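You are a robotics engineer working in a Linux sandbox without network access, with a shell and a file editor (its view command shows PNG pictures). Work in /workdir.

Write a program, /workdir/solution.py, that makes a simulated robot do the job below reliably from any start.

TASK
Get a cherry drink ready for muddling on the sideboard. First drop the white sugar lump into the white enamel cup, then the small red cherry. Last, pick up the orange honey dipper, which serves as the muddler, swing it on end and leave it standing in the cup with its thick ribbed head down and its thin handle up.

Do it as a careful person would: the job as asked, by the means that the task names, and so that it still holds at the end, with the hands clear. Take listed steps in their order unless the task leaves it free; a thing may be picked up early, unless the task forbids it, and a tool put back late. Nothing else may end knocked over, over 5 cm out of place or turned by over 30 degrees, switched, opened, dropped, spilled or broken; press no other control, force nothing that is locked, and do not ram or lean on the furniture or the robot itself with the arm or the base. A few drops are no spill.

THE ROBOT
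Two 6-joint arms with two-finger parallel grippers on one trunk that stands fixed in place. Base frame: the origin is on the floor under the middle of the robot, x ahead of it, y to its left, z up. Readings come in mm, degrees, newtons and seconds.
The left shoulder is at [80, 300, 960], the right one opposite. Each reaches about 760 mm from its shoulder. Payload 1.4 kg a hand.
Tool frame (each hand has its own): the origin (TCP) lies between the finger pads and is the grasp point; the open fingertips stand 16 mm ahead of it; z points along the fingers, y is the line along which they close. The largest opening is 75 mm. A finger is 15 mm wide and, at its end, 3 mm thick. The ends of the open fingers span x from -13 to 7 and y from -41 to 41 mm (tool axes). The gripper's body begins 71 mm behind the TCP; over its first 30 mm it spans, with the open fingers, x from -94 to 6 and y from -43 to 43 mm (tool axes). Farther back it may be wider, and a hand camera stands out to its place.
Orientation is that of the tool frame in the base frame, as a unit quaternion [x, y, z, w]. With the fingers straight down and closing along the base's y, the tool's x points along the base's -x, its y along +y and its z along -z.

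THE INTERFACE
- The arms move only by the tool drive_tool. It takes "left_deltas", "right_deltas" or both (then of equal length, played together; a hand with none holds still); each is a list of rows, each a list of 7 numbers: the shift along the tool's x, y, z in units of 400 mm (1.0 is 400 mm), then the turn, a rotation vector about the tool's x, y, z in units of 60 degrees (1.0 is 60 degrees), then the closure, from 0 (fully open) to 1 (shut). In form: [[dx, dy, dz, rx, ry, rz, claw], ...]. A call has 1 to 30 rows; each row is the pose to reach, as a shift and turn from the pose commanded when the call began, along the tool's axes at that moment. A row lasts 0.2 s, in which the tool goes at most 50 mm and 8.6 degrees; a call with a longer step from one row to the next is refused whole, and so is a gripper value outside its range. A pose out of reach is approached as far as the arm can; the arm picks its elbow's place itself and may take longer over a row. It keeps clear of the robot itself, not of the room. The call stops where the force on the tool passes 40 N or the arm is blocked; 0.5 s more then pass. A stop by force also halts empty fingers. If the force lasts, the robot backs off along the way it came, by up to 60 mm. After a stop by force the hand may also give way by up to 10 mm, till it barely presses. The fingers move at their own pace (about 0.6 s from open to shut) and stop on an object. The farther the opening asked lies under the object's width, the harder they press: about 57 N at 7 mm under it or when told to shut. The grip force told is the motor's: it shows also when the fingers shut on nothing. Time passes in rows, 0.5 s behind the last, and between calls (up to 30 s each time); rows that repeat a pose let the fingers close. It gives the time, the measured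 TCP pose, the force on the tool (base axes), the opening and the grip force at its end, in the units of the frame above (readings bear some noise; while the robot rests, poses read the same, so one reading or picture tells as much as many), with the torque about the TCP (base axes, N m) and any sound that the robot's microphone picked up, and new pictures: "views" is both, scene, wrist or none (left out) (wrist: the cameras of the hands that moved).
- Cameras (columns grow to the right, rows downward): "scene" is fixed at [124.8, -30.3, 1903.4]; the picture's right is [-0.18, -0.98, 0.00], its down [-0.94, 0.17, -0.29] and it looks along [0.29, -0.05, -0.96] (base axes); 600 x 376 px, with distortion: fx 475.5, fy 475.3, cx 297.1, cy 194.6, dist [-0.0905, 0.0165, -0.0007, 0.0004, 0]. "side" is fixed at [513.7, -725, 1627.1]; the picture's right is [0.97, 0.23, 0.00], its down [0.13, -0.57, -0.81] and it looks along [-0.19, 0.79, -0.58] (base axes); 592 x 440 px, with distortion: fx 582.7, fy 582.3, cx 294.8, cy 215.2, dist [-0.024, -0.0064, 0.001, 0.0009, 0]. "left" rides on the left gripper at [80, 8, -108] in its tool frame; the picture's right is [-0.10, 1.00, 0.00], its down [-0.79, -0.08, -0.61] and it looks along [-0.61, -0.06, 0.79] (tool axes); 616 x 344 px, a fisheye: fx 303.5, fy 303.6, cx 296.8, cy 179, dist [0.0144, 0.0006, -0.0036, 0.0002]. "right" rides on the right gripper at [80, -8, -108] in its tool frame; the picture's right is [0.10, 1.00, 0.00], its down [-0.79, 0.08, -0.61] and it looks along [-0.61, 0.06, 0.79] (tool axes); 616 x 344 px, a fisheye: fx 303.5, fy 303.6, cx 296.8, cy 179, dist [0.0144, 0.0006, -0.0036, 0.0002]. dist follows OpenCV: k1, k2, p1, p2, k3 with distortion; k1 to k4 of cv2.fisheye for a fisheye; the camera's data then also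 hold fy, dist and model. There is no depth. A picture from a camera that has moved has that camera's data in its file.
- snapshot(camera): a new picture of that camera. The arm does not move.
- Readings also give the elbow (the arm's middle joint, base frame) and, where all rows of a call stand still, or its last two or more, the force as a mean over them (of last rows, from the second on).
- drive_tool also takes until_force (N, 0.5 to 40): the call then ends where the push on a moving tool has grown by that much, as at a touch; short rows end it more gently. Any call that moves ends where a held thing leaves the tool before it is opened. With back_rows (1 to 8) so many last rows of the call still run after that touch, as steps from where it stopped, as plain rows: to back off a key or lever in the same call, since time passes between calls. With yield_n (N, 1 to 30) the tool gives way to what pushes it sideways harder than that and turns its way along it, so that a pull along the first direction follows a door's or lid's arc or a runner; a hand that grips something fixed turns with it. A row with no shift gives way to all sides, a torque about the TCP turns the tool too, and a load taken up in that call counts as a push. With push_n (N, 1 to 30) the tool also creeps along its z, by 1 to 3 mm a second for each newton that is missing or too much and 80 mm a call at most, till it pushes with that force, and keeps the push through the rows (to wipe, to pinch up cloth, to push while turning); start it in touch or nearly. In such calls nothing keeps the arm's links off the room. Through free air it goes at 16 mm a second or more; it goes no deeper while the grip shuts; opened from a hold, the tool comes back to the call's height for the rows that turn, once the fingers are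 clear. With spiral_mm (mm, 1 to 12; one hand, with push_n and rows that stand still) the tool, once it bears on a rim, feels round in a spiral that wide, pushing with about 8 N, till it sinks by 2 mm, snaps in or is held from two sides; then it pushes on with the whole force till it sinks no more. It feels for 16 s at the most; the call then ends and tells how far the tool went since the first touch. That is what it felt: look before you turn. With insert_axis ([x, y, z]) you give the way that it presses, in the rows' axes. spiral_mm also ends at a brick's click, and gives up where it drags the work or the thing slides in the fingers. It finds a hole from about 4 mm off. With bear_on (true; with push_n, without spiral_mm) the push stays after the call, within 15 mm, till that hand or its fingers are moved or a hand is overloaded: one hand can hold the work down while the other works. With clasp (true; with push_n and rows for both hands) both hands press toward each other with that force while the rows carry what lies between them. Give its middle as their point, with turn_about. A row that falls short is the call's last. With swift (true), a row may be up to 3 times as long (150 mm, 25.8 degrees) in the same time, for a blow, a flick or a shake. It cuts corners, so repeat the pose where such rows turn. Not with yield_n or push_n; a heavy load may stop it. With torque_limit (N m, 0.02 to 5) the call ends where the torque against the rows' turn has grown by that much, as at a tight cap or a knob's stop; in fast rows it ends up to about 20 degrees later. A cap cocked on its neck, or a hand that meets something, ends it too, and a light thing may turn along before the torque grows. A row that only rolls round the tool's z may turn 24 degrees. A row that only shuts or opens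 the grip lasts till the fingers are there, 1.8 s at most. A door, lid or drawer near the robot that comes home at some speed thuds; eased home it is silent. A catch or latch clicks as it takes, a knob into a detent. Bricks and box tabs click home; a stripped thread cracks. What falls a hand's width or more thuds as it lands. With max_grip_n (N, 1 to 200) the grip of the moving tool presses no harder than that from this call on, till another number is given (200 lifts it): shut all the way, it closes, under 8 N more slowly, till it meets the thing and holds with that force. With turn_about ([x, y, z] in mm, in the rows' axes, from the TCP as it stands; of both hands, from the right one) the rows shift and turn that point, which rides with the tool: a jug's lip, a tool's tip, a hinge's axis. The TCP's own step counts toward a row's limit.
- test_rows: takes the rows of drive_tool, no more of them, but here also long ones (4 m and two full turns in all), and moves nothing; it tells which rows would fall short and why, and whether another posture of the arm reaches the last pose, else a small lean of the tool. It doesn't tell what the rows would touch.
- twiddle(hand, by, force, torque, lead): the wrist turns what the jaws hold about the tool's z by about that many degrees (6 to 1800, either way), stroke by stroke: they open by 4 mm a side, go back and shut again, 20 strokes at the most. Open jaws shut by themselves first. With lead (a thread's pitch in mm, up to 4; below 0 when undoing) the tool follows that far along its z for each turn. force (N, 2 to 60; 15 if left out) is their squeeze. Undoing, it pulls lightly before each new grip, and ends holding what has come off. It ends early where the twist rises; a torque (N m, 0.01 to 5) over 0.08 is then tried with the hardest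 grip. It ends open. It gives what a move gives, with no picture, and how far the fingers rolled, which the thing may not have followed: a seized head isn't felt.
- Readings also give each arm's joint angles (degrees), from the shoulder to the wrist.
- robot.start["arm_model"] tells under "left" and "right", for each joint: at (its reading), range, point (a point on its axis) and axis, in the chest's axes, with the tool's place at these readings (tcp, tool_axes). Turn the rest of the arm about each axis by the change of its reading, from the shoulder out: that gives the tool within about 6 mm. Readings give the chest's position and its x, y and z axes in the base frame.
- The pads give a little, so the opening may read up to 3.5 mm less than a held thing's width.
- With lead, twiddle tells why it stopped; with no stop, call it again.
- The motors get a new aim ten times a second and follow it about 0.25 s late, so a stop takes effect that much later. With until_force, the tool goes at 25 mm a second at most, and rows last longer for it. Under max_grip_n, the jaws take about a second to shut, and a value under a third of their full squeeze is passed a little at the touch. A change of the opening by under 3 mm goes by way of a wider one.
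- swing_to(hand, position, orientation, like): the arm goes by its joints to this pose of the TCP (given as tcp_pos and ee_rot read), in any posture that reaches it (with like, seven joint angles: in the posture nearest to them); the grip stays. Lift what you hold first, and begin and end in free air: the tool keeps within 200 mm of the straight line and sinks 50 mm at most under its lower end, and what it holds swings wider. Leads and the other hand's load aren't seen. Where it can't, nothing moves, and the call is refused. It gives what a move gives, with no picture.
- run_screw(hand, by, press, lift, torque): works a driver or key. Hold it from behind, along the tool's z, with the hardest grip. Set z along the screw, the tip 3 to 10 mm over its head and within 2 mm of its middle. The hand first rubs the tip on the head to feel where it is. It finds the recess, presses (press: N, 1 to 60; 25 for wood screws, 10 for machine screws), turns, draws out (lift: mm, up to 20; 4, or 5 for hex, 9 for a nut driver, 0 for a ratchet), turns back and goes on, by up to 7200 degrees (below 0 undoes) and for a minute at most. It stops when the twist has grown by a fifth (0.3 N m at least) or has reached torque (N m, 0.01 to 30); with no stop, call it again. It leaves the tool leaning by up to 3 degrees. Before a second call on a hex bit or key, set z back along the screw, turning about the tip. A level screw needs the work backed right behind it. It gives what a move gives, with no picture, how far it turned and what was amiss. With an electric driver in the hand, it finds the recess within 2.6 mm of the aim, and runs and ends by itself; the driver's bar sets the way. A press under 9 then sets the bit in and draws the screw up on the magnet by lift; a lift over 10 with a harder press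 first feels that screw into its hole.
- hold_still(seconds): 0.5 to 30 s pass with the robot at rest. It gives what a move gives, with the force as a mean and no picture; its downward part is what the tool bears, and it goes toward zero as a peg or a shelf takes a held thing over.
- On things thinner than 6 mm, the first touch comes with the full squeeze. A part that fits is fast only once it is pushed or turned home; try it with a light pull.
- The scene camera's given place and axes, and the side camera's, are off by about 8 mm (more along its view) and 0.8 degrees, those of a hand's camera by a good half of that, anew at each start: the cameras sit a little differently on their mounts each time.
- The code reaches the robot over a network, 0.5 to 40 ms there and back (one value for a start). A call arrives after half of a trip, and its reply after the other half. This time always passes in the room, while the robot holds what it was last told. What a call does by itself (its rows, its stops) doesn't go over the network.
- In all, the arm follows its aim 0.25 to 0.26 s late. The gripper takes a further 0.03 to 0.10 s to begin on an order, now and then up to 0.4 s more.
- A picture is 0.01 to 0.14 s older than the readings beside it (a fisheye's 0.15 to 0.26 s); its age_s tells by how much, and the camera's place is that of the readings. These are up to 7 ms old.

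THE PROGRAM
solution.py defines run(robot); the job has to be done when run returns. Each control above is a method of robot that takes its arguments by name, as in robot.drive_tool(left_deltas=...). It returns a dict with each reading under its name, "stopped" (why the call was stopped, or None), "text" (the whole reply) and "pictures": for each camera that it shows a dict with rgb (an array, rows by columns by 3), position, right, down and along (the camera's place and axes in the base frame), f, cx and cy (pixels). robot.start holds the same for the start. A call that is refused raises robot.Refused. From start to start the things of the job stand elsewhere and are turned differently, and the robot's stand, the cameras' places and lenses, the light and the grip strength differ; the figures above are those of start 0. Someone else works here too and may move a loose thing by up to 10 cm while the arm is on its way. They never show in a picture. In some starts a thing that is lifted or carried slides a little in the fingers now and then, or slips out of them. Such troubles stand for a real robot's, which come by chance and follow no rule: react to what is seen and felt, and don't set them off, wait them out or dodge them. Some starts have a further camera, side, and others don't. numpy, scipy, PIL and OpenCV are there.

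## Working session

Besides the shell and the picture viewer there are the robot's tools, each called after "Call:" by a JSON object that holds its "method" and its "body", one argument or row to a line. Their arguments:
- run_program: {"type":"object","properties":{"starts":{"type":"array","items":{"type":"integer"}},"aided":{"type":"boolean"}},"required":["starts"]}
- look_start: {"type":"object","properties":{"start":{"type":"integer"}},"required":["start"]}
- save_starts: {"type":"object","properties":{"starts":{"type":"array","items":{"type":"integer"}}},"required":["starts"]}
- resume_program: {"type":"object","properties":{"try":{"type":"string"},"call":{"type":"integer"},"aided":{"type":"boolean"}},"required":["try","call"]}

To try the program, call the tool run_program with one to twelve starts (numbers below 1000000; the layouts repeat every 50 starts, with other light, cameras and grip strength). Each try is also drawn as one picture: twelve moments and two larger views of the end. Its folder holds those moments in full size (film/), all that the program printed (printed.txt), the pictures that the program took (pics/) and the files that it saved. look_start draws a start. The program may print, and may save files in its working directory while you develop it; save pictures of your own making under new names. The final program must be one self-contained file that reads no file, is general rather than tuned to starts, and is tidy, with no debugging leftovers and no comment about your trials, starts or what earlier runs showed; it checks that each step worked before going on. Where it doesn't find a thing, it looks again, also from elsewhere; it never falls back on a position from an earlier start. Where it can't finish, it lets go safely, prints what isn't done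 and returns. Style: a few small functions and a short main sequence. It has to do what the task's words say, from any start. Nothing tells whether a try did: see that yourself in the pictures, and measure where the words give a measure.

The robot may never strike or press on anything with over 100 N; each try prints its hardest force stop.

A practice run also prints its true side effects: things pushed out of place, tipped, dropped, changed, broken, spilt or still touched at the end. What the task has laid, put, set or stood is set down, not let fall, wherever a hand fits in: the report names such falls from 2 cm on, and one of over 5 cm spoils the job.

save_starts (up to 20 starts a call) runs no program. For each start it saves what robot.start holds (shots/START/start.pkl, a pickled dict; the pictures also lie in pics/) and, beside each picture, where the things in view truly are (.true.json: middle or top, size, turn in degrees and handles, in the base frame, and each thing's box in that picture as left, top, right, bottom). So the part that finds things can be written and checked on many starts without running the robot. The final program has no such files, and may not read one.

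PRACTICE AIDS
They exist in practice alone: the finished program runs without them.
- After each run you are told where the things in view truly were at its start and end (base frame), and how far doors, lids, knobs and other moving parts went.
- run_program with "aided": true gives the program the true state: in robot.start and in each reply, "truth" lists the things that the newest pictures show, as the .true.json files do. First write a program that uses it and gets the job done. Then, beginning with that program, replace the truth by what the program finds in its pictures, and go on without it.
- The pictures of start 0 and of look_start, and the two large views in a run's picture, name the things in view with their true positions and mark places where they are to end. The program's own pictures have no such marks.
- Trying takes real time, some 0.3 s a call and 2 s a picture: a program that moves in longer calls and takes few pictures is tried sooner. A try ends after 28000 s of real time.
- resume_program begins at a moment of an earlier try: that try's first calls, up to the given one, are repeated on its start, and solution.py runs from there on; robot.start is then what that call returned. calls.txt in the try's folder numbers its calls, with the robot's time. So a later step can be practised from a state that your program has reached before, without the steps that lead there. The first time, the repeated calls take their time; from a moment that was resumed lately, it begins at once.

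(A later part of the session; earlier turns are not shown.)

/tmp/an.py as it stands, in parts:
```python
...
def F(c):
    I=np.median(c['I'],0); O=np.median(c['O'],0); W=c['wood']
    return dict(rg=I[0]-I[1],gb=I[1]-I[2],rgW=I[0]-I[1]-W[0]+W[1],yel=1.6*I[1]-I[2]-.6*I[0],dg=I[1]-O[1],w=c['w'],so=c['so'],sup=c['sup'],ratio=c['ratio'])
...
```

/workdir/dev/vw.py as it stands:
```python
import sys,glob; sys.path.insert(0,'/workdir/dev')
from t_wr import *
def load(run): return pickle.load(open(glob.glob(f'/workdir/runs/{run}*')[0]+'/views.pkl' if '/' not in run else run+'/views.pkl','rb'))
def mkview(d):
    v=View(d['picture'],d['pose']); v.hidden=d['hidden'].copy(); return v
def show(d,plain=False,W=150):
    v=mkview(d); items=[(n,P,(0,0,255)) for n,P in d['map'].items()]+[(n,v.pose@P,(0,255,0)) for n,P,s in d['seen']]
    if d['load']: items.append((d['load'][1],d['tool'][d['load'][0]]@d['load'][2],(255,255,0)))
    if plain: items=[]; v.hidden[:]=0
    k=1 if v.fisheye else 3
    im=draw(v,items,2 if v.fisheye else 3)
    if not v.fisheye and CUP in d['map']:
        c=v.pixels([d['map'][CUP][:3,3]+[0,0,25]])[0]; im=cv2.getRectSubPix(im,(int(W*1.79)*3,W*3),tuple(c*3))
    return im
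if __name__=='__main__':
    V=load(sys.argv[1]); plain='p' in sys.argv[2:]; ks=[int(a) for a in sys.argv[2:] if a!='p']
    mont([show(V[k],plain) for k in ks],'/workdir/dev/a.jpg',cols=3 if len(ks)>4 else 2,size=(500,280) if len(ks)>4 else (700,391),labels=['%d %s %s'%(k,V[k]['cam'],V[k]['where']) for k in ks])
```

```bash
cd /workdir && cat dev/p6*.py dev/p9*.py; cat dev/t_cand.py /tmp/an.py
```

```text
# ---------------------------------------------------------------- the job

def park(cell, hand):
    """Take a hand out of the way, its camera turned to the cup; with a load it stays over the sideboard."""
    place = home(hand) + ([cell.front - 280, -60 * SIDE[hand], 0] if cell.holds(hand) else 0)
    sight = (cell.map.pose(CUP)[:3, 3] if CUP in cell.map.resting else [600, 0, 925]) - place
    dip = np.degrees(np.arctan2(-sight[2] - 130, np.linalg.norm(sight[:2]) + 35))
    pose = shift(*place) @ attitude(np.clip(heading(sight), -55, 55), 68 - dip) @ WRIST_TO_TCP
    if separation(cell.pose(hand), pose) > 16:
        cell.opening[hand] = 75 * (not cell.holds(hand))
        cell.travel(hand, pose)


def viewpoint(hand, point, swing=0, tilt=25, aside=0):
    """A pose from which a hand's camera sees a point on the sideboard."""
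    bearing = heading(point - arm_base(hand)) + swing
    pose = shift(*point[:2], 1005) @ turn("z", bearing) @ shift(-25 - tilt, aside) @ attitude(0, tilt)
    return within_reach(hand, pose)


def calibrate(cell, hand):
    """Find how a hand's camera sits, from its fingertips against the wall."""
    offsets, cell.opening[hand] = [], 75
    for yaw, z in ((15, 1050), (30, 1070), (0, 1080), (40, 1100), (20, 1120)):
        cell.travel(hand, shift(430, 230 * SIDE[hand], z) @ attitude(-yaw * SIDE[hand], 58))
        tips = (FINGERTIP + [0, cell.width(hand) / 2, 0]) * [[1, 1, 1], [1, -1, 1]]
        offset = fingertip_offset(cell.view(hand)[0], apply(cell.pose(hand), tips))
        if offset is not None:
            offsets.append(offset @ cell.pose(hand)[:3, :3])
            if any(np.linalg.norm(offsets[-1] - other) < 1.5 for other in offsets[:-1]):
                break
    cell.camera_offset[hand] = offsets[-1] if offsets else np.zeros(3)


def bring_in(cell, hand):
    """Let the other hand watch, and let the map learn this arm's errors from a few viewpoints."""
    park(cell, OTHER[hand])
    if hand not in cell.learnt:
        middle = np.mean([cell.map.pose(name)[:3, 3] for name in cell.map.resting] or [(550, 0, TABLE)], axis=0)
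        for swing, tilt in ((0, 30), (-35, 10), (35, 20)):
            cell.travel(hand, viewpoint(hand, middle, swing * SIDE[hand], tilt) @ shift(z=-20))
            cell.look(hand)
        cell.learnt.add(hand)


def search(cell, name):
    """Make sure that a thing is on the map, looking for it from more and more places."""
    if name in cell.missing:
        for hand in HANDS:
            park(cell, hand)
        cell.look("scene")
    for hand in HANDS:
        for x, y in ((480, 200), (700, 220), (700, 0), (480, 0)):
            if name in cell.missing:
                bring_in(cell, hand)
                cell.travel(hand, viewpoint(hand, np.array([x, y * SIDE[hand], TABLE]), tilt=10))
                cell.look(hand)
    return name not in cell.missing


def followed(cell, name, grip):
    """A grip, shifted along with the thing since it was planned."""
    pose = cell.map.pose(name)
    now, then = footing(name, pose), footing(name, grip.thing)
    slip = (now - then)[:3] @ [grip.site.along, 0, 0, 1]
    turned = wrapped(heading(now[:3, 0]) - heading(then[:3, 0]), 360 if name == DIPPER else 180)
    if name in cell.missing or np.linalg.norm(slip) > 15 or abs(turned) > 15:
        raise Setback(f"the {name} is not where it was")
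    goal = shift(*slip) @ grip.pose
    if np.isinf(approach(grip.hand, obstacles(cell, name), goal, grip.site.opening)):
        raise Setback(f"the way to the {name} is no longer clear")
    return grip._replace(pose=goal, thing=pose)


def pick_up(cell, name):
    bring_in(cell, choose_grip(cell, name).hand)
    plan = choose_grip(cell, name)
    hand, site = plan.hand, plan.site
    bring_in(cell, hand)
    cell.opening[hand] = site.opening
    cell.travel(hand, raised(hand, plan.pose, HOVER))
    cell.look("scene", hand)
    for height in (48, 20, 8):
        cell.reach(hand, raised(hand, followed(cell, name, plan).pose, height), 3 + height / 12)
        cell.look(hand)
    grip = followed(cell, name, plan)
    cell.reach(hand, grip.pose, 2)
    cell.set_opening(hand, 0, max_grip_n=site.force)
    if not cell.grips(hand, site):
        raise Setback(f"the fingers missed the {name}")
    cell.load = Load(hand, name, np.linalg.inv(grip.pose) @ grip.thing, grip)
    del cell.map.resting[name]
    cell.rise(hand)


def unload(cell):
    """Note that the load has left the fingers; over the cup, it has most likely gone in."""
    hand, name, held, _ = cell.load
    offset = (cell.pose(hand) @ held - cell.map.pose(CUP))[:2, 3]
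    if np.linalg.norm(offset) < 80 and cell.pose(hand)[2, 3] > TABLE + 30:
        cell.in_cup[name] = offset
    cell.missing.add(name)
    cell.load = None


def let_go(cell, opening):
    hand = cell.load.hand
    unload(cell)
    cell.set_opening(hand, opening)


def set_down(cell):
    """Put the load where it can be gripped better."""
    hand, name, _, grip = cell.load
    goal = choose_handier_place(cell)
    cell.travel(hand, raised(hand, goal, HOVER))
    cell.look("scene", *HANDS)
    if np.isinf(approach(hand, obstacles(cell, name), goal, grip.site.opening)):
        raise Setback(f"the place for the {name} is no longer clear")
    for height in (40, 10, 0):
        cell.reach(hand, raised(hand, goal, height), 2 + height / 5)
    let_go(cell, grip.site.opening)
    cell.rise(hand)


def sight_cup(cell, tilt):
    hand, cup = cell.load.hand, cell.map.pose(CUP)[:3, 3]
    bring_in(cell, hand)
    cell.travel(hand, viewpoint(hand, cup, tilt=tilt, aside=-65 * np.sign(cup[1])))
    check_cup(cell, cup, "scene")
    return cell.map.pose(CUP)[:3, 3]


def check_cup(cell, place, *cameras):
    confirmed = cell.look(*cameras, cell.load.hand, OTHER[cell.load.hand])
    if CUP not in confirmed or np.linalg.norm(cell.map.pose(CUP)[:3, 3] - place) > 15:
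        cell.missing.add(CUP)
        raise Setback("the cup is not where it was")


def drop_in(cell):
    hand, cup = cell.load.hand, sight_cup(cell, 25)
    opening = cell.width(hand) + 10
    cost, goal = best_drop(cell, hand, opening)
    if np.isinf(cost):
        return set_down(cell)
    cell.travel(hand, over_rim(goal))
    cell.reach(hand, over_rim(goal), 6)
    check_cup(cell, cup)
    goal = shift(*cell.map.pose(CUP)[:3, 3] - cup) @ goal
    cell.reach(hand, over_rim(goal), 4)
    cell.reach(hand, goal, 4, 10)
    let_go(cell, opening)
    cell.reach(hand, over_rim(goal), 12, 10)


def stand_in(cell):
    hand, cup = cell.load.hand, sight_cup(cell, 35)
    aside = -9 * unit(np.sum(list(cell.in_cup.values()), axis=0))
    for attempt in range(5):
        (cost,), (goal,) = best_stands(cell, hand, cell.load.pose[None], cell.map.pose(CUP)[:2, 3] + aside)
        if np.isinf(cost):
            return set_down(cell)
        gate = shift(*-aside, RIM + 16 - FLOOR) @ goal
        if attempt and separation(cell.pose(hand), gate) < 12:
            break
        cell.travel(hand, gate)
        cell.reach(hand, gate, 5)
        check_cup(cell, cup)
    else:
        raise Setback("the honey dipper does not stay put in the fingers")
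    cell.reach(hand, gate, 4)
    cell.reach(hand, shift(z=42) @ goal, 4, 10)
    cell.view(OTHER[hand])
    cell.follow(hand, line(cell.pose(hand), goal, 6))
    cell.relax(hand, 0.7 * difference(cell.pose(hand), goal))
    cell.view(OTHER[hand])
    let_go(cell, 50)
    cell.ceiling = RIM + 75
    cell.follow(hand, line(cell.pose(hand), within_reach(hand, shift(z=35) @ cell.pose(hand) @ shift(z=-45)), 10))


def is_in_cup(cell, name):
    """Check that what was let go over the cup lies nowhere else, and that the dipper's handle shows above it."""
    if name not in cell.in_cup:
        return False
    for hand in HANDS:
        park(cell, hand)
    cell.look("scene", *HANDS)
    inside = name in cell.missing and CUP not in cell.missing
    if inside and name == DIPPER:
        above = apply(cell.map.pose(CUP), rings((40, 38), (55, 75)))
        inside = all((yellow_within(cell.view(hand)[0], [above]) > 0.25).sum() > 15 for hand in HANDS)
    if inside:
        cell.missing.discard(name)
    else:
        del cell.in_cup[name]
    return inside


def recover(cell):
    """See what is still held, and lift the hands clear."""
    if cell.load:
        cell.state.update(cell.robot.hold_still(seconds=1.5))
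        if not cell.grips(cell.load.hand, cell.load.grip.site):
            unload(cell)
    for hand in HANDS:
        if cell.opening[hand] == 0 and not cell.holds(hand):
            cell.set_opening(hand, cell.width(hand) + 15)
        cell.rise(hand)


def put_in_cup(cell, name):
    for _ in range(12):
        try:
            recover(cell)
            if not search(cell, CUP):
                break
            if is_in_cup(cell, name):
                return True
            if not (cell.load or search(cell, name)):
                break
            if not cell.load:
                pick_up(cell, name)
            if not cell.load.grip.direct:
                set_down(cell)
            elif name == DIPPER:
                stand_in(cell)
            else:
                drop_in(cell)
        except Setback as setback:
            print(f"Trying again: {setback}.")
    return False


def get_ready(cell):
    for hand in HANDS:
        start = cell.pose(hand)
        cell.follow(hand, line(start, shift(z=max(1010 - start[2, 3], 0)) @ start, 30))
        calibrate(cell, hand)
    search(cell, CUP)
    cell.front = min(cell.map.pose(name)[0, 3] for name in cell.map.resting)


def stand_back(cell):
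    """Set down whatever is still held, and take the hands away."""
    recover(cell)
    if cell.load:
        set_down(cell)
    for hand in HANDS:
        park(cell, hand)


def run(robot):
    cell = Cell(robot)
    get_ready(cell)
    for name in (SUGAR, CHERRY, DIPPER):
        if not put_in_cup(cell, name):
            print(f"Not done: the {name} is not in the cup.")
            break
    stand_back(cell)


# ======== development only
import pickle as _pickle, sys as _sys, traceback as _tb, time as _time
_L, _V, _PIC = [], [], [0]
_NM = {'sugar lump': SUGAR, 'cherry': CHERRY, 'enamel cup': CUP, 'honey dipper': DIPPER}
_TRUTH, _PREV = {}, {}
def _log(*a): _L.append(' '.join(str(x) for x in a))
def _r(v, n=1): return '(' + ' '.join('%.*f' % (n, x) for x in np.ravel(v)) + ')'
def _stack():
    f, out = _sys._getframe(2), []
    while f and len(out) < 6:
        if f.f_code.co_name not in ('drive', 'follow', 'w', 'run', '_run', 'put_in_cup', 'view', 'call', '<module>'): out.append(f.f_code.co_name)
        if f.f_code.co_name == 'run': break
        f = f.f_back
    return '<'.join(out[:3])
class _Robot:
    def __init__(s, r): s.r, s.start, s.Refused, s.n = r, r.start, r.Refused, 0
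    def __getattr__(s, k):
        def call(**kw):
            o = getattr(s.r, k)(**kw); s.n += 1; _PIC[0] = s.n
            for t in o.get('truth') or []:
                if t['name'] in _NM: _TRUTH[_NM[t['name']]] = t
            return o
        return call
def _wrap(owner, name, after):
    f = getattr(owner, name) if owner else globals()[name]
    def w(*a, **k):
        o = f(*a, **k); after(o, *a, **k); return o
    setattr(owner, name, w) if owner else globals().__setitem__(name, w)
def _drive(o, c, h, path, **k):
    P = c.pose(h); low = apply(P, c.carried(h))[:, 2].min() - TABLE
    _log('#%d t%.0f' % (_PIC[0], c.state['time_s']), _stack(), h[0], 'n%d' % len(path), 'at', _r(P[:3, 3], 0), 'err', _r(difference(path[-1], P)), 'low %.1f' % low, 'F', _r(c.state[h + '_ft_force'], 0), 'w', c.width(h), c.state[h + '_grasp_force'], k or '', 'STOP ' + o[8:90] if o else '')
    if separation(path[-1], P) > 16 and not o: _log('   SHORT', [l for l in c.state['text'].split('\n') if not l.startswith(('left_', 'right_', 'chest', 'time_s'))][:3], _r(joints_for(h, P), 0), _r(joints_for(h, path[-1]), 0), c.state[h + '_joint angles'])
_wrap(Cell, 'drive', _drive)
def _view(o, c, cam, **k):
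    o[0].k = len(_V)
    _V.append(dict(n=_PIC[0], cam=cam, where=_stack(), picture=c.state['pictures'][cam], pose=o[0].pose.copy(), hidden=o[0].hidden.copy(), truth=dict(_TRUTH), seen=[],
                   map={n: c.map.pose(n) for n in c.map.resting}, tool={h: c.pose(h) for h in HANDS}, width={h: c.width(h) for h in HANDS}, load=tuple(c.load)[:3] if c.load else None))
    _log('#%d view%d' % (_PIC[0], len(_V) - 1), cam, _stack(), 'T:' + ' '.join(n[:3] + _r(t['centre'] + [t['tilt'], t['foot_top_z'][0]], 0) for n, t in _TRUTH.items() if _PREV.get(n) != t['centre']))
    _PREV.update({n: t['centre'] for n, t in _TRUTH.items()})
_wrap(Cell, 'view', _view)
_s0 = Map.sighted
def _sighted(m, name, seen, view, cp):
    e = -1
    if name in m.resting:
        C = cp(m.x); ray = C[:3, :3] @ view.pose[:3, :3].T @ (seen.pose[:3, 3] - view.pose[:3, 3]); e = np.linalg.norm(np.cross(unit(ray), m.pose(name)[:3, 3] - C[:3, 3]))
    o = _s0(m, name, seen, view, cp); _V[view.k]['seen'].append((name, np.linalg.inv(view.pose) @ seen.pose, seen.support))
    _L[-1] += ' | %s%s e%.1f s%.2f%s' % (_V[view.k]['cam'][0].upper(), name[:3], e, seen.support, '' if o else ' NEW%s' % _r(m.pose(name)[:2, 3], 0)); return o
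Map.sighted = _sighted
_wrap(Cell, 'look', lambda o, c, *a: c.missing and _log('   MISSING', c.missing))
_wrap(None, 'choose_grip', lambda g, c, n: _log('PLAN', n, g.hand, 'direct' if g.direct else 'relay', g.site.along, 'cost %.1f tilt %.0f bank %.0f' % (g.cost, np.degrees(np.arctan2(-g.pose[2, 0], -g.pose[2, 2])), np.degrees(np.arcsin(g.pose[2, 1]))), _r(joints_for(g.hand, g.pose), 0)))
_wrap(None, 'calibrate', lambda o, c, h: _log('CAL', h, _r(c.camera_offset[h]), _r(c.map.x[Map.SLOTS[h]])))
def _mh(o, views, tool, held):
    for tag, H in (('was', held), ('fit', o)):
        _L[-1] += ' | HELD %s ang %.1f grip%s foot%s' % (tag, np.degrees(np.arctan2(-H[2, 2], -H[0, 2])), _r(apply(H, [[0, 0, 61]]), 0), _r(apply(tool @ H, [[0, 0, -26]]) - _V[-1]['map'][CUP][:3, 3] * [1, 1, 0], 0))
    for d in _V[-2:]: d['load'] = (d['load'][0], DIPPER, o)
_wrap(None, 'match_held', _mh)
_i0 = Setback.__init__
Setback.__init__ = lambda s, *a: (_log('SETBACK', *a), _i0(s, *a))[1]
_run = run
def run(robot):
    t0 = _time.process_time()
    try: _run(_Robot(robot))
    except Exception:
        _log(_tb.format_exc()); print(_tb.format_exc()[-700:])
    finally:
        _log('CPU %.0f' % (_time.process_time() - t0))
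        open('log.txt', 'w').write('\n'.join(_L) + '\n'); _pickle.dump(_V, open('views.pkl', 'wb'))
import sys; sys.path.insert(0,'/workdir/dev')
from vw import *
import t_plan
from multiprocessing import Pool
def feats(v,name,pose):
    _,uv,nr=outline(v,name,pose)
    if len(uv)<5: return None
    size=np.ptp(uv,axis=0).max(); L=np.log(cv2.GaussianBlur(v.rgb,(0,0),0.7)+4)
    inner=uv-nr*np.clip(size/12,2,5); outer=uv+nr*np.clip(size/4,4,12); si,so=v.shows(inner),v.shows(outer)
    if si.sum()<3 or so.sum()<3: return None
    g=lambda u:np.stack([sample(L[...,c],u) for c in range(3)],-1)
    return dict(I=g(inner[si]),O=g(outer[so]),si=si.mean(),so=so.mean(),wood=np.median(L[v.wood],0),top=np.percentile(L[(v.hidden==0)&~v.wood],75,axis=0),w=(sample(v.wood.astype(np.uint8),outer[so],0)>0).mean(),size=size)
def job(a):
    out=[]
    if a[0]=='s':
        c,_=t_plan.mk(a[1]); p=c.robot.start['pictures']['scene']; v=View(p,campose(p)); known={n:match(v,n,c.map.pose(n),14).pose for n in SHAPES}; cam='scene'
        for h in HANDS:
            for part in [apply(c.pose(h),q) for q in hand_parts(h,75)]+links(h,c.pose(h)): v.hide(part)
    else:
        V=load(a[0]); d=V[min(a[1],len(V)-1)]; v=mkview(d); cam=d['cam']
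        if cam=='side' or CUP not in d['map']: return []
        known=dict(d['map']); known.update({n:v.pose@P for n,P,s in d['seen']})
        if d['load']: v.hide_thing(d['load'][1],d['tool'][d['load'][0]]@d['load'][2])
    base=v.hidden.copy()
    for nm in SHAPES:
        v.hidden=base.copy()
        for o,P in known.items():
            if o!=nm and (o==CUP or a[0]!='s' and v.range_to(P)>0): v.hide_thing(o,P)
        for place in blobs(v,nm):
            pose=placed(POSTURES[nm][0],place)
            if standing_out(v,nm,pose)[1]<=.25: continue
            s=match(v,nm,pose,5); f=feats(v,nm,s.pose)
            if f is None or s.support<.3: continue
            e=np.linalg.norm(v.pixels([s.pose[:3,3]])-v.pixels([known[nm][:3,3]]))/f['size'] if nm in known else 9
            out.append(dict(f,a=a,cam=cam,name=nm,e=e,sup=s.support,pos=s.pose[:3,3],ratio=v.range_to(s.pose)/v.range_to(placed(s.pose,v.at_height(v.pixels([s.pose[:3,3]]),resting_height(nm,s.pose))[0]))))
    return out
if __name__=='__main__':
    jobs=[('s',i) for i in range(40)]+[(r,k) for r,n in(('010_start3',52),('010_start11',54),('008_start4',63),('006',41),('007',64)) for k in range(n)]
    R=sum(Pool(2).map(job,jobs,4),[]); pickle.dump(R,open('/tmp/cand.pkl','wb')); print(len(R))
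import pickle,numpy as np
np.set_printoptions(precision=2,suppress=True,linewidth=200)
R=pickle.load(open('/tmp/cand.pkl','rb'))
def F(c):
    I=np.median(c['I'],0); O=np.median(c['O'],0); W=c['wood']
    return dict(rg=I[0]-I[1],gb=I[1]-I[2],rgW=I[0]-I[1]-W[0]+W[1],yel=1.6*I[1]-I[2]-.6*I[0],dg=I[1]-O[1],w=c['w'],so=c['so'],sup=c['sup'],ratio=c['ratio'])
if __name__=='__main__':
  for n in sorted({c['name'] for c in R}):
    P=[F(c) for c in R if c['name']==n and c['e']<.2]; N=[F(c) for c in R if c['name']==n and c['e']>.8]
    print(n,len(P),len(N))
    for k in P[0]: print('  ',k.ljust(5),np.percentile([p[k] for p in P],[1,10,50,90,99]),np.percentile([p[k] for p in N],[1,10,50,90,99]))
```

```bash
cd /workdir && ls -la /tmp/cand.pkl && python3 /tmp/an.py && cat dev/t_fp.py dev/t_det.py dev/vw.py dev/ed.py dev/mock.py
```

```text
-rw-r--r-- 1 agent agent 2385805 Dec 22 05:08 /tmp/cand.pkl
cherry 103 104
   rg    [1.23 1.3  1.57 1.83 1.99] [0.46 0.83 0.99 1.18 1.34]
   gb    [0.04 0.16 0.26 0.39 0.44] [-0.    0.32  0.5   0.75  0.86]
   rgW   [0.55 0.64 0.91 1.16 1.29] [-0.23  0.21  0.34  0.49  0.6 ]
   yel   [-1.09 -0.91 -0.63 -0.48 -0.41] [-0.37 -0.3  -0.12  0.18  0.29]
   dg    [-1.8  -1.34 -0.74 -0.29 -0.04] [-1.84 -1.71 -0.89 -0.21  0.04]
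   w     [0.59 0.98 1.   1.   1.  ] [0.3  0.5  0.91 1.   1.  ]
   so    [0.48 1.   1.   1.   1.  ] [0.32 0.43 0.85 1.   1.  ]
   sup   [0.5  0.6  0.83 1.   1.  ] [0.33 0.39 0.61 0.81 0.95]
   ratio [0.99 1.01 1.02 1.05 1.08] [0.94 0.97 1.   1.01 1.02]
cup 269 267
   rg    [0.1  0.13 0.22 0.36 0.56] [0.   0.12 0.21 0.44 0.58]
   gb    [0.12 0.15 0.2  0.27 0.41] [0.1  0.17 0.27 0.4  0.49]
   rgW   [-0.55 -0.52 -0.44 -0.3  -0.13] [-0.63 -0.52 -0.45 -0.23 -0.09]
   yel   [-0.03  0.03  0.07  0.12  0.13] [-0.1   0.    0.14  0.28  0.35]
   dg    [0.14 0.48 0.98 1.27 1.54] [-0.06  0.15  0.51  1.19  1.34]
   w     [0.65 0.87 1.   1.   1.  ] [0.27 0.38 0.58 0.96 1.  ]
   so    [0.51 0.61 0.9  1.   1.  ] [0.16 0.43 0.79 1.   1.  ]
   sup   [0.31 0.54 0.96 1.   1.01] [0.3  0.32 0.42 0.62 0.8 ]
   ratio [0.95 0.98 1.   1.04 1.1 ] [0.8  0.94 1.   1.1  1.21]
honey dipper 240 314
   rg    [0.46 0.53 0.64 0.81 1.07] [0.01 0.14 0.21 0.52 0.54]
   gb    [0.75 0.83 1.3  1.58 1.8 ] [0.11 0.22 0.31 1.05 1.16]
   rgW   [-0.18 -0.15 -0.01  0.13  0.4 ] [-0.64 -0.54 -0.44 -0.1  -0.08]
   yel   [0.31 0.51 0.89 1.15 1.35] [0.01 0.09 0.2  0.74 0.85]
   dg    [-0.37  0.17  0.56  0.72  0.95] [-0.68 -0.6   0.56  1.15  2.61]
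   w     [0.57 0.8  1.   1.   1.  ] [0.03 0.27 0.5  0.95 1.  ]
   so    [0.44 0.71 1.   1.   1.  ] [0.38 0.49 1.   1.   1.  ]
   sup   [0.39 0.66 0.95 1.   1.  ] [0.31 0.34 0.46 0.64 0.87]
   ratio [0.94 0.99 1.01 1.06 1.14] [0.95 0.97 1.   1.03 1.09]
sugar lump 70 299
   rg    [0.02 0.06 0.11 0.26 0.31] [0.1  0.2  0.41 0.56 0.66]
   gb    [0.05 0.08 0.13 0.22 0.28] [0.06 0.18 0.37 0.99 1.17]
   rgW   [-0.63 -0.58 -0.53 -0.43 -0.38] [-0.59 -0.46 -0.25 -0.07  0.03]
   yel   [-0.    0.03  0.06  0.09  0.11] [-0.06  0.01  0.11  0.67  0.84]
   dg    [0.9  1.13 1.5  1.85 1.96] [-0.01  0.06  0.44  0.83  1.17]
   w     [0.91 1.   1.   1.   1.  ] [0.2  0.51 0.86 1.   1.  ]
   so    [0.58 1.   1.   1.   1.  ] [0.4  0.55 1.   1.   1.  ]
   sup   [0.95 1.   1.   1.   1.  ] [0.3  0.38 0.6  0.84 1.  ]
   ratio [0.98 1.   1.01 1.03 1.04] [0.96 0.99 1.   1.02 1.06]
import sys; sys.path.insert(0,'/workdir/dev')
from vw import *
n=0
for run in sys.argv[1:]:
    for k,d in enumerate(load(run)):
        if k%2 or CUP not in d['map']: continue
        v=mkview(d)
        for nm,P in list(d['map'].items())+[(a,v.pose@P) for a,P,s in d['seen']]: v.hide_thing(nm,P)
        if d['load']: v.hide_thing(d['load'][1],d['tool'][d['load'][0]]@d['load'][2])
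        n+=1
        for nm in SHAPES:
            s=detect(v,nm)
            if s: print(run,k,d['cam'],nm,s.pose[:3,3].round(),round(s.support,2),np.round(standing_out(v,nm,s.pose),2),d['truth'][nm]['centre'])
print(n)
import sys,json,pickle,time; sys.path.insert(0,'/workdir/dev')
exec(open('/workdir/dev/p1_geo.py').read()+open('/workdir/dev/p2_see.py').read())
NM={'sugar lump':SUGAR,'cherry':CHERRY,'enamel cup':CUP,'honey dipper':DIPPER}
def campose(p):
    T=np.eye(4); T[:3,:3]=np.c_[p['right'],p['down'],p['along']]; T[:3,3]=p['position']; return T
def true_pose(t):
    n=NM[t['name']]; T=shift(*t['centre'])@turn('z',t['yaw'])
    return T@turn('y',90)@shift(z=HEAD-50) if n==DIPPER else T
if __name__=='__main__':
  t0=time.time(); stats={}
  for i in range(40):
    s=pickle.load(open(f'shots/{i}/start.pkl','rb'))
    for c in('scene','side'):
        p=s['pictures'][c]; v=View(p,campose(p))
        for t in json.load(open(f'shots/{i}/pics/000_{c}.true.json'))['things']:
            if t['name'] not in NM: continue
            n=NM[t['name']]; T=true_pose(t); seen=detect(v,n)
            if seen is None: print(i,c,n,'MISSED',visible(v,n,T).round(2)); continue
            pos=v.at_height(v.pixels([seen.pose[:3,3]]),T[2,3])[0]; e=np.linalg.norm(pos-T[:3,3])
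            dy=wrapped(heading(seen.pose[:3,2])-t['yaw']) if n==DIPPER else wrapped(heading(seen.pose[:3,1])-t['yaw']-90,180) if n==SUGAR else 0
            rr=np.linalg.norm(seen.pose[:3,3]-v.pose[:3,3])/np.linalg.norm(T[:3,3]-v.pose[:3,3])
            flat=n!=SUGAR or abs(seen.pose[2,2])>.9
            stats.setdefault(n+c,[]).append((e,abs(dy),seen.support,rr,flat,*standing_out(v,n,seen.pose))) if e<40 else 0
            if e>40 or abs(dy)>15: print(i,c,n,'err',e.round(),round(dy),seen.support.round(2),flat,np.round(standing_out(v,n,seen.pose),2),pos.round(),'vis',visible(v,n,T).round(2))
  np.set_printoptions(precision=2,suppress=True)
  for n,v in stats.items(): print(n,len(v),'\n',np.percentile(np.array(v,float),[0,50,100],0))
  print(time.time()-t0)
import sys,glob; sys.path.insert(0,'/workdir/dev')
from t_wr import *
def load(run): return pickle.load(open(glob.glob(f'/workdir/runs/{run}*')[0]+'/views.pkl' if '/' not in run else run+'/views.pkl','rb'))
def mkview(d):
    v=View(d['picture'],d['pose']); v.hidden=d['hidden'].copy(); return v
def show(d,plain=False,W=150):
    v=mkview(d); items=[(n,P,(0,0,255)) for n,P in d['map'].items()]+[(n,v.pose@P,(0,255,0)) for n,P,s in d['seen']]
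    if d['load']: items.append((d['load'][1],d['tool'][d['load'][0]]@d['load'][2],(255,255,0)))
    if plain: items=[]; v.hidden[:]=0
    k=1 if v.fisheye else 3
    im=draw(v,items,2 if v.fisheye else 3)
    if not v.fisheye and CUP in d['map']:
        c=v.pixels([d['map'][CUP][:3,3]+[0,0,25]])[0]; im=cv2.getRectSubPix(im,(int(W*1.79)*3,W*3),tuple(c*3))
    return im
if __name__=='__main__':
    V=load(sys.argv[1]); plain='p' in sys.argv[2:]; ks=[int(a) for a in sys.argv[2:] if a!='p']
    mont([show(V[k],plain) for k in ks],'/workdir/dev/a.jpg',cols=3 if len(ks)>4 else 2,size=(500,280) if len(ks)>4 else (700,391),labels=['%d %s %s'%(k,V[k]['cam'],V[k]['where']) for k in ks])
def sub(f,a,b):
    f='/workdir/dev/'+f; s=open(f).read(); assert s.count(a)==1,(f,a,s.count(a)); open(f,'w').write(s.replace(a,b))
def cut(f,a,b,new):
    f='/workdir/dev/'+f; s=open(f).read(); i=s.index(a); j=s.index(b,i) if b else len(s); open(f,'w').write(s[:i]+new+s[j:])
G,S,M,A,P,J,D='p1_geo.py p2_see.py p3_map.py p4_arm.py p5_plan.py p6_job.py p9_dbg.py'.split()
"""Crude offline stand-in for the robot: ideal arms, flat-shaded pictures. usage: mock.py start[,start..] [events]"""
import sys,os,json,pickle,numpy as np,cv2
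g={'__name__':'sol'}; exec(compile(open('/workdir/solution.py').read(),'solution.py','exec'),g); globals().update({k:v for k,v in g.items() if not k.startswith('_') and k!='run'})
NM={'sugar lump':SUGAR,'cherry':CHERRY,'enamel cup':CUP,'honey dipper':DIPPER}; COL={SUGAR:(235,225,205),CUP:(215,200,180),CHERRY:(140,8,22),DIPPER:(200,105,18)}
def cam(p):
    T=shift(*p['position']); T[:3,:3]=np.transpose([p['right'],p['down'],p['along']]); return T
class Mock:
    class Refused(Exception): pass
    def __init__(s,i,ev='',seed=0):
        s.start=pickle.load(open(f'/workdir/shots/{i}/start.pkl','rb')); s.start.pop('truth',None); s.rng=np.random.default_rng(1000*seed+i); s.ev=set(ev.split(',')); s.notes=[]; s.t=0
        th={t['name']:t for k in('scene','side') if os.path.exists(f'/workdir/shots/{i}/pics/000_{k}.true.json') for t in json.load(open(f'/workdir/shots/{i}/pics/000_{k}.true.json'))['things']}
        d=th['boiled potato dish']['centre']; s.off=(d[0]-496,d[1]+290); s.dish=box(d[0]+np.array([-98,98]),d[1]+np.array([-42,42]),[890,925])
        s.P={}
        for k,n in NM.items():
            T=shift(*th[k]['centre'])@turn('z',th[k]['yaw']); s.P[n]=T@turn('y',90)@shift(z=-24) if n==DIPPER else T
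        s.T={}; s.w={}; s.mount={}; s.held=None; s.inside=[]; s.rays={}
        for h in HANDS:
            T=shift(*s.start[h+'_tcp_pos']); T[:3,:3]=Rotation.from_quat(s.start[h+'_ee_rot']).as_matrix(); s.T[h]=T; s.w[h]=75.; s.mount[h]=np.linalg.inv(T)@cam(s.start['pictures'][h])
        if 'all' in s.ev:
            for n in s.P: s.move(n)
    def note(s,t):
        if t not in s.notes: s.notes.append(t)
    def move(s,n,lo=30,hi=100,near=None):
        for _ in range(200):
            a=s.rng.uniform(0,6.3); p=(s.P[n][:2,3] if near is None else near)+s.rng.uniform(lo,hi)*np.array([np.cos(a),np.sin(a)])
            Q=placed(turn('z',s.rng.uniform(0,360)*(near is not None))@(s.P[n] if near is None else POSTURES[n][0]),[*p,0]); Q[2,3]=resting_height(n,Q); pts=apply(Q,SURFACES[n])
            if pts[:,0].min()>315+s.off[0] and pts[:,0].max()<720+s.off[0] and -235+s.off[1]<pts[:,1].min() and p[1]<330 and min(np.linalg.norm(p-[60,y]) for y in(300,-300))<715 and all(cKDTree(pts).query(apply(s.P[m],SURFACES[m]))[0].min()>12 and np.linalg.norm(p-s.P[m][:2,3])>45 for m in s.P if m!=n and m not in s.inside):
                if n==CUP:
                    for m in s.inside: s.P[m]=shift(*Q[:3,3]-s.P[n][:3,3])@s.P[m]
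                s.P[n]=Q; return
    def state(s,**k):
        o=dict(stopped=None,text='',time_s=s.t,**k)
        for h in HANDS: o.update({h+'_tcp_pos':s.T[h][:3,3].copy(),h+'_ee_rot':Rotation.from_matrix(s.T[h][:3,:3]).as_quat(),h+'_gripper_width':round(s.w[h],1),h+'_ft_force':[0,0,0],h+'_grasp_force':0,h+'_joint angles':[]})
        return o
    def hold_still(s,seconds): return s.state()
    def release(s,slip=False):
        h,n,H=s.held; s.held=None; low=apply(s.P[n],[[0,0,-26*(n==DIPPER)]])[0]; r=np.linalg.norm(low[:2]-s.P[CUP][:2,3])
        if r<(22 if n==DIPPER else 30) and (n!=DIPPER or s.P[n][2,2]>.7):
            s.inside.append(n); s.P[n]=shift(z=(897 if n==DIPPER else 905)-low[2])@s.P[n]; s.note('%s in r%.0f z%.0f'%(n[:3],r,low[2])+(' t%.0f'%np.degrees(np.arccos(min(1,s.P[n][2,2]))) if n==DIPPER else ''))
        elif slip or s.P[n][2,3]>912: s.note(n[:3]+(' slip' if slip else ' FALL')); s.move(n,0,60,s.P[n][:2,3])
        else: s.P[n][2,3]=resting_height(n,s.P[n])
    def drive_tool(s,left_deltas=None,right_deltas=None,**k):
        h,rows=('left',left_deltas) if left_deltas else ('right',right_deltas); T0=s.T[h]; stop=None
        if len(rows)>30: raise s.Refused('rows')
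        for r in rows:
            D=shift(*np.array(r[:3])*400); D[:3,:3]=Rotation.from_rotvec(np.array(r[3:6])*60,degrees=True).as_matrix(); T=T0@D; d=difference(s.T[h],T); s.t+=.2
            if np.linalg.norm(d[:3])>50 or np.linalg.norm(d[3:])>8.6: s.note('REFUSED'); raise s.Refused('step')
            j=joints_for(h,T)
            if (j<JOINT_RANGE[0]).any() or (j>JOINT_RANGE[1]).any(): s.note('LIMIT%d'%np.argmax((j<JOINT_RANGE[0])|(j>JOINT_RANGE[1])))
            s.T[h]=T; w=75*(1-r[6]); mine=s.held and s.held[0]==h
            if mine:
                n=s.held[1]; s.P[n]=T@s.held[2]
                if w>s.w[h]+1: s.release(); s.w[h]=w
                elif s.P[n][2,3]>940 and 'slip'+n[:3] in s.ev and s.rng.random()<.06: s.ev.discard('slip'+n[:3]); s.release(True); s.w[h]=0; stop='        the held thing left'; break
                elif n==DIPPER and s.w[h]<12 and s.P[n][2,3]>940 and 'swing' in s.ev and s.rng.random()<.08:
                    s.ev.discard('swing'); pv=shift(*apply(s.held[2],[[0,0,61]])[0]); a=s.rng.uniform(10,40)*np.sign(s.held[2][0,2]); s.held=(h,n,pv@turn('y',a)@np.linalg.inv(pv)@s.held[2]); s.note('swing%.0f'%a)
            else:
                for n in s.P:
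                    q=apply(np.linalg.inv(T)@s.P[n],[[0,0,z] for z in ((61,0) if n==DIPPER else (0,))]); ok=np.linalg.norm(q-[-3,0,6],axis=1)<14
                    if w==0 and s.w[h]>0 and ok.any() and n not in s.inside and n!=CUP:
                        s.held=(h,n,shift(0,-q[ok][0,1])@np.linalg.inv(T)@s.P[n]); w={SUGAR:17.6,CHERRY:21.1,DIPPER:9.4 if ok[0] else 30}[n]
                s.w[h]=w
            pts=apply(T,np.vstack(hand_parts(h,s.w[h]))); other=apply(s.T[OTHER[h]],np.vstack(hand_parts(OTHER[h],s.w[OTHER[h]])))
            if cKDTree(other).query(pts)[0].min()<25: s.note('HIT hand')
            if s.held and s.held[0]==h: pts=np.vstack([pts,apply(s.P[s.held[1]],SURFACES[s.held[1]])])
            if (pts[pts[:,0]>310+s.off[0],2]<885).any(): s.note('HIT table')
            if (pts[pts[:,0]>200,1]>550+s.off[1]).any(): s.note('HIT wall')
            for n in list(s.P):
                if s.held and n==s.held[1] or n in s.inside and n!=DIPPER: continue
                if cKDTree(apply(s.P[n],SURFACES[n])).query(pts)[0].min()<2.5: s.note('HIT '+n[:3])
                if 'move'+n[:3] in s.ev and np.linalg.norm(T[:3,3]-s.P[n][:3,3])<s.rng.uniform(80,130) and n not in s.inside and s.rng.random()<.3: s.ev.discard('move'+n[:3]); s.move(n); s.note('moved '+n[:3])
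        o=s.state(); o['stopped']=stop; return o
    def snapshot(s,camera):
        p=dict(s.start['pictures'][camera]); C=s.T[camera]@s.mount[camera] if camera in HANDS else cam(p)
        p.update(position=C[:3,3],right=C[:3,0],down=C[:3,1],along=C[:3,2]); v=View(p,np.eye(4)); H,W=v.hidden.shape
        if camera not in s.rays: s.rays[camera]=v.rays(np.stack(grid(np.arange(H),np.arange(W))[::-1],-1))
        v.pose=C; r=s.rays[camera]@C[:3,:3].T; q=(C[:3,3]+r*(890-C[2,3])/np.minimum(r[:,2:],-1e-6)).reshape(H,W,3)
        im=np.where(((abs(q[...,0]-520-s.off[0])<210)&(abs(q[...,1]-s.off[1])<550))[...,None],np.uint8([92,48,30]),np.uint8([190,160,130])).astype(np.uint8)
        parts=[(s.dish,(220,210,190),0)]+[(apply(s.P[n],x),COL[n],60*(n in s.inside and i==0)) for n in s.P for i,x in enumerate(SHAPES[n])]
        for h in HANDS:
            tip=lambda sd:np.vstack([finger(sd,s.w[h])[finger(sd,s.w[h])[:,2]<10],(FINGERTIP+[0,s.w[h]/2,0])*[1,sd,1]])
            parts+=[(apply(s.T[h],x),(30,25,22),0) for x in ([tip(1),tip(-1),PALM] if h==camera else hand_parts(h,s.w[h]))]+[(x,(200,190,180),0) for x in links(h,s.T[h]) if camera=='scene']
        for x,c,b in sorted(parts,key=lambda a:-np.linalg.norm(a[0].mean(0)-C[:3,3])-a[2]):
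            if apply(np.linalg.inv(C),x)[:,2].max()>10: cv2.fillConvexPoly(im,cv2.convexHull(np.int32(16*v.pixels(x))),c,cv2.LINE_AA,4)
        p['rgb']=np.clip(cv2.GaussianBlur(im,(0,0),.6)+s.rng.normal(0,1.5,im.shape),0,255).astype(np.uint8); return s.state(pictures={camera:p})
if __name__=='__main__':
    import io,contextlib,time
    ids=sum([list(range(int(a.split('-')[0]),int(a.split('-')[-1])+1)) for a in sys.argv[1].split(',')],[])
    for i in ids:
        m=Mock(i,*sys.argv[2:3],*map(int,sys.argv[3:4])); d=f'/workdir/runs/m{i}'; os.makedirs(d,exist_ok=True); os.chdir(d); out=io.StringIO(); t=time.time()
        for k in('_L','_V'): g.get(k,[]).clear()
        with contextlib.redirect_stdout(out): g['run'](m)
        print(i,'OK ' if m.inside==[SUGAR,CHERRY,DIPPER] else 'BAD','%.0fs'%(time.time()-t),'; '.join(m.notes),'|',out.getvalue().replace('\n',' / ')[-500:],flush=True)
```

```bash
cd /workdir && cat > /tmp/an2.py <<'E'
import sys; sys.path.insert(0,'/tmp')
from an import *
B={'sugar lump':((-1,.38),(-1,.25),.75),'cup':((-1,.5),(-1,.25),.68),'cherry':((1.15,3),(-2,-.39),.5),'honey dipper':((.4,1.15),(.35,3),.68)}
for n,(a,b,t) in B.items():
    def ok(f): return a[0]<f['rg']<a[1] and b[0]<f['yel']<b[1] and f['sup']*f['w']>t and f['so']>.45
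    P=[c for c in R if c['name']==n and c['e']<.2]; N=[c for c in R if c['name']==n and c['e']>.8]
    views={c['a'] for c in P}; found={c['a'] for c in P if ok(F(c))}
    print(n,'views',len(views),'found',len(found),'scene misses',[v for v in views-found if v[0]=='s'],'FP',sum(ok(F(c)) for c in N))
    for c in N:
        f=F(c)
        if ok(f): print('   ',c['a'],c['cam'],c['pos'].round(),{k:round(float(x),2) for k,x in f.items()})
E
python3 /tmp/an2.py
```

```text
sugar lump views 70 found 70 scene misses [] FP 8
    ('s', 12) scene [472. 428. 906.] {'rg': 0.29, 'gb': 0.29, 'rgW': -0.37, 'yel': 0.11, 'dg': 0.45, 'w': 1.0, 'so': 0.65, 'sup': 0.83, 'ratio': 0.99}
    ('s', 32) scene [383. 248. 904.] {'rg': 0.19, 'gb': 0.13, 'rgW': -0.44, 'yel': 0.02, 'dg': 0.77, 'w': 1.0, 'so': 0.6, 'sup': 0.8, 'ratio': 0.99}
    ('006', 11) left [ 564. -318.  894.] {'rg': 0.22, 'gb': 0.27, 'rgW': -0.5, 'yel': 0.14, 'dg': 0.8, 'w': 1.0, 'so': 0.6, 'sup': 0.76, 'ratio': 1.04}
    ('006', 11) left [ 561. -311.  896.] {'rg': 0.21, 'gb': 0.27, 'rgW': -0.5, 'yel': 0.14, 'dg': 0.8, 'w': 1.0, 'so': 0.6, 'sup': 0.81, 'ratio': 1.03}
    ('006', 26) left [ 551. -305.  897.] {'rg': 0.28, 'gb': 0.3, 'rgW': -0.44, 'yel': 0.13, 'dg': 1.11, 'w': 0.91, 'so': 0.55, 'sup': 0.91, 'ratio': 1.02}
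    ('006', 26) left [ 554. -317.  893.] {'rg': 0.29, 'gb': 0.3, 'rgW': -0.42, 'yel': 0.13, 'dg': 1.17, 'w': 0.91, 'so': 0.55, 'sup': 0.91, 'ratio': 1.04}
    ('007', 7) scene [534. 188. 894.] {'rg': 0.37, 'gb': 0.27, 'rgW': -0.31, 'yel': 0.05, 'dg': 0.43, 'w': 0.83, 'so': 0.6, 'sup': 1.0, 'ratio': 1.0}
    ('007', 33) scene [602.  94. 893.] {'rg': 0.28, 'gb': 0.23, 'rgW': -0.4, 'yel': 0.06, 'dg': 0.66, 'w': 0.91, 'so': 0.55, 'sup': 1.1, 'ratio': 1.0}
cup views 171 found 151 scene misses [] FP 9
    ('s', 23) scene [411. 381. 897.] {'rg': 0.25, 'gb': 0.18, 'rgW': -0.38, 'yel': 0.03, 'dg': 0.7, 'w': 1.0, 'so': 0.62, 'sup': 0.91, 'ratio': 1.03}
    ('010_start11', 10) scene [674.  61. 925.] {'rg': 0.3, 'gb': 0.19, 'rgW': -0.34, 'yel': 0.01, 'dg': 0.51, 'w': 1.0, 'so': 0.49, 'sup': 0.71, 'ratio': 1.0}
    ('010_start11', 10) scene [674.  61. 925.] {'rg': 0.3, 'gb': 0.18, 'rgW': -0.34, 'yel': -0.0, 'dg': 0.51, 'w': 1.0, 'so': 0.49, 'sup': 0.71, 'ratio': 1.0}
    ('010_start11', 23) scene [582. 173. 917.] {'rg': 0.3, 'gb': 0.21, 'rgW': -0.34, 'yel': 0.03, 'dg': 0.32, 'w': 1.0, 'so': 0.52, 'sup': 0.79, 'ratio': 1.01}
    ('010_start11', 47) scene [359. 142. 912.] {'rg': 0.35, 'gb': 0.21, 'rgW': -0.28, 'yel': -0.0, 'dg': 0.28, 'w': 1.0, 'so': 0.6, 'sup': 0.69, 'ratio': 1.01}
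    ('010_start11', 47) scene [358. 142. 915.] {'rg': 0.37, 'gb': 0.19, 'rgW': -0.26, 'yel': -0.03, 'dg': 0.27, 'w': 1.0, 'so': 0.6, 'sup': 0.72, 'ratio': 1.01}
    ('007', 14) scene [549.  92. 931.] {'rg': 0.33, 'gb': 0.19, 'rgW': -0.35, 'yel': -0.01, 'dg': 0.34, 'w': 1.0, 'so': 0.59, 'sup': 0.7, 'ratio': 0.99}
    ('007', 30) scene [550.  84. 931.] {'rg': 0.3, 'gb': 0.2, 'rgW': -0.38, 'yel': 0.02, 'dg': 0.3, 'w': 1.0, 'so': 0.54, 'sup': 0.7, 'ratio': 0.99}
    ('007', 44) scene [592. -17. 900.] {'rg': 0.3, 'gb': 0.24, 'rgW': -0.38, 'yel': 0.06, 'dg': 0.4, 'w': 1.0, 'so': 0.51, 'sup': 0.71, 'ratio': 1.03}
cherry views 98 found 92 scene misses [('s', 21), ('s', 22)] FP 1
    ('010_start11', 48) right [ 281. -312.  903.] {'rg': 1.16, 'gb': 0.27, 'rgW': 0.49, 'yel': -0.43, 'dg': -1.46, 'w': 1.0, 'so': 1.0, 'sup': 0.7, 'ratio': 0.99}
honey dipper views 178 found 137 scene misses [] FP 0
```

```bash
cd /workdir && cat > /tmp/an2.py <<'E'
import sys; sys.path.insert(0,'/tmp')
from an import *
B={'sugar lump':((-1,.38),(-1,.2),.62),'cup':((-1,.45),(-1,.2),.6),'cherry':((1.2,3),(-2,-.39),.45),'honey dipper':((.4,1.15),(.35,3),.6)}
for n,(a,b,t) in B.items():
    def ok(f): return a[0]<f['rg']<a[1] and b[0]<f['yel']<b[1] and f['sup']*f['w']*f['so']>t
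    P=[c for c in R if c['name']==n and c['e']<.2]; N=[c for c in R if c['name']==n and c['e']>.8]
    views={c['a'] for c in P}; found={c['a'] for c in P if ok(F(c))}
    print(n,'views',len(views),'found',len(found),'scene misses',[v for v in views-found if v[0]=='s'],'FP',sum(ok(F(c)) for c in N))
    for c in N:
        f=F(c)
        if ok(f): print('   ',c['a'],c['cam'],c['pos'].round(),{k:round(float(x),2) for k,x in f.items()})
    for c in P:
        f=F(c)
        if c['a'] not in found and c['a'][0]=='s': print(' miss',c['a'],c['cam'],c['pos'].round(),{k:round(float(x),2) for k,x in f.items()})
    print('  top false',sorted([round(f['sup']*f['w']*f['so'],2) for f in map(F,N) if a[0]<f['rg']<a[1] and b[0]<f['yel']<b[1]])[-8:])
E
python3 /tmp/an2.py
```

```text
sugar lump views 70 found 68 scene misses [] FP 0
  top false [np.float64(0.52), np.float64(0.52), np.float64(0.52), np.float64(0.52), np.float64(0.52), np.float64(0.54), np.float64(0.55), np.float64(0.6)]
cup views 171 found 134 scene misses [] FP 0
  top false [np.float64(0.41), np.float64(0.42), np.float64(0.43), np.float64(0.45), np.float64(0.45), np.float64(0.47), np.float64(0.47), np.float64(0.57)]
cherry views 98 found 93 scene misses [] FP 0
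  top false []
honey dipper views 178 found 135 scene misses [] FP 0
  top false [np.float64(0.21), np.float64(0.22), np.float64(0.23), np.float64(0.23), np.float64(0.24), np.float64(0.24), np.float64(0.24), np.float64(0.24)]
```

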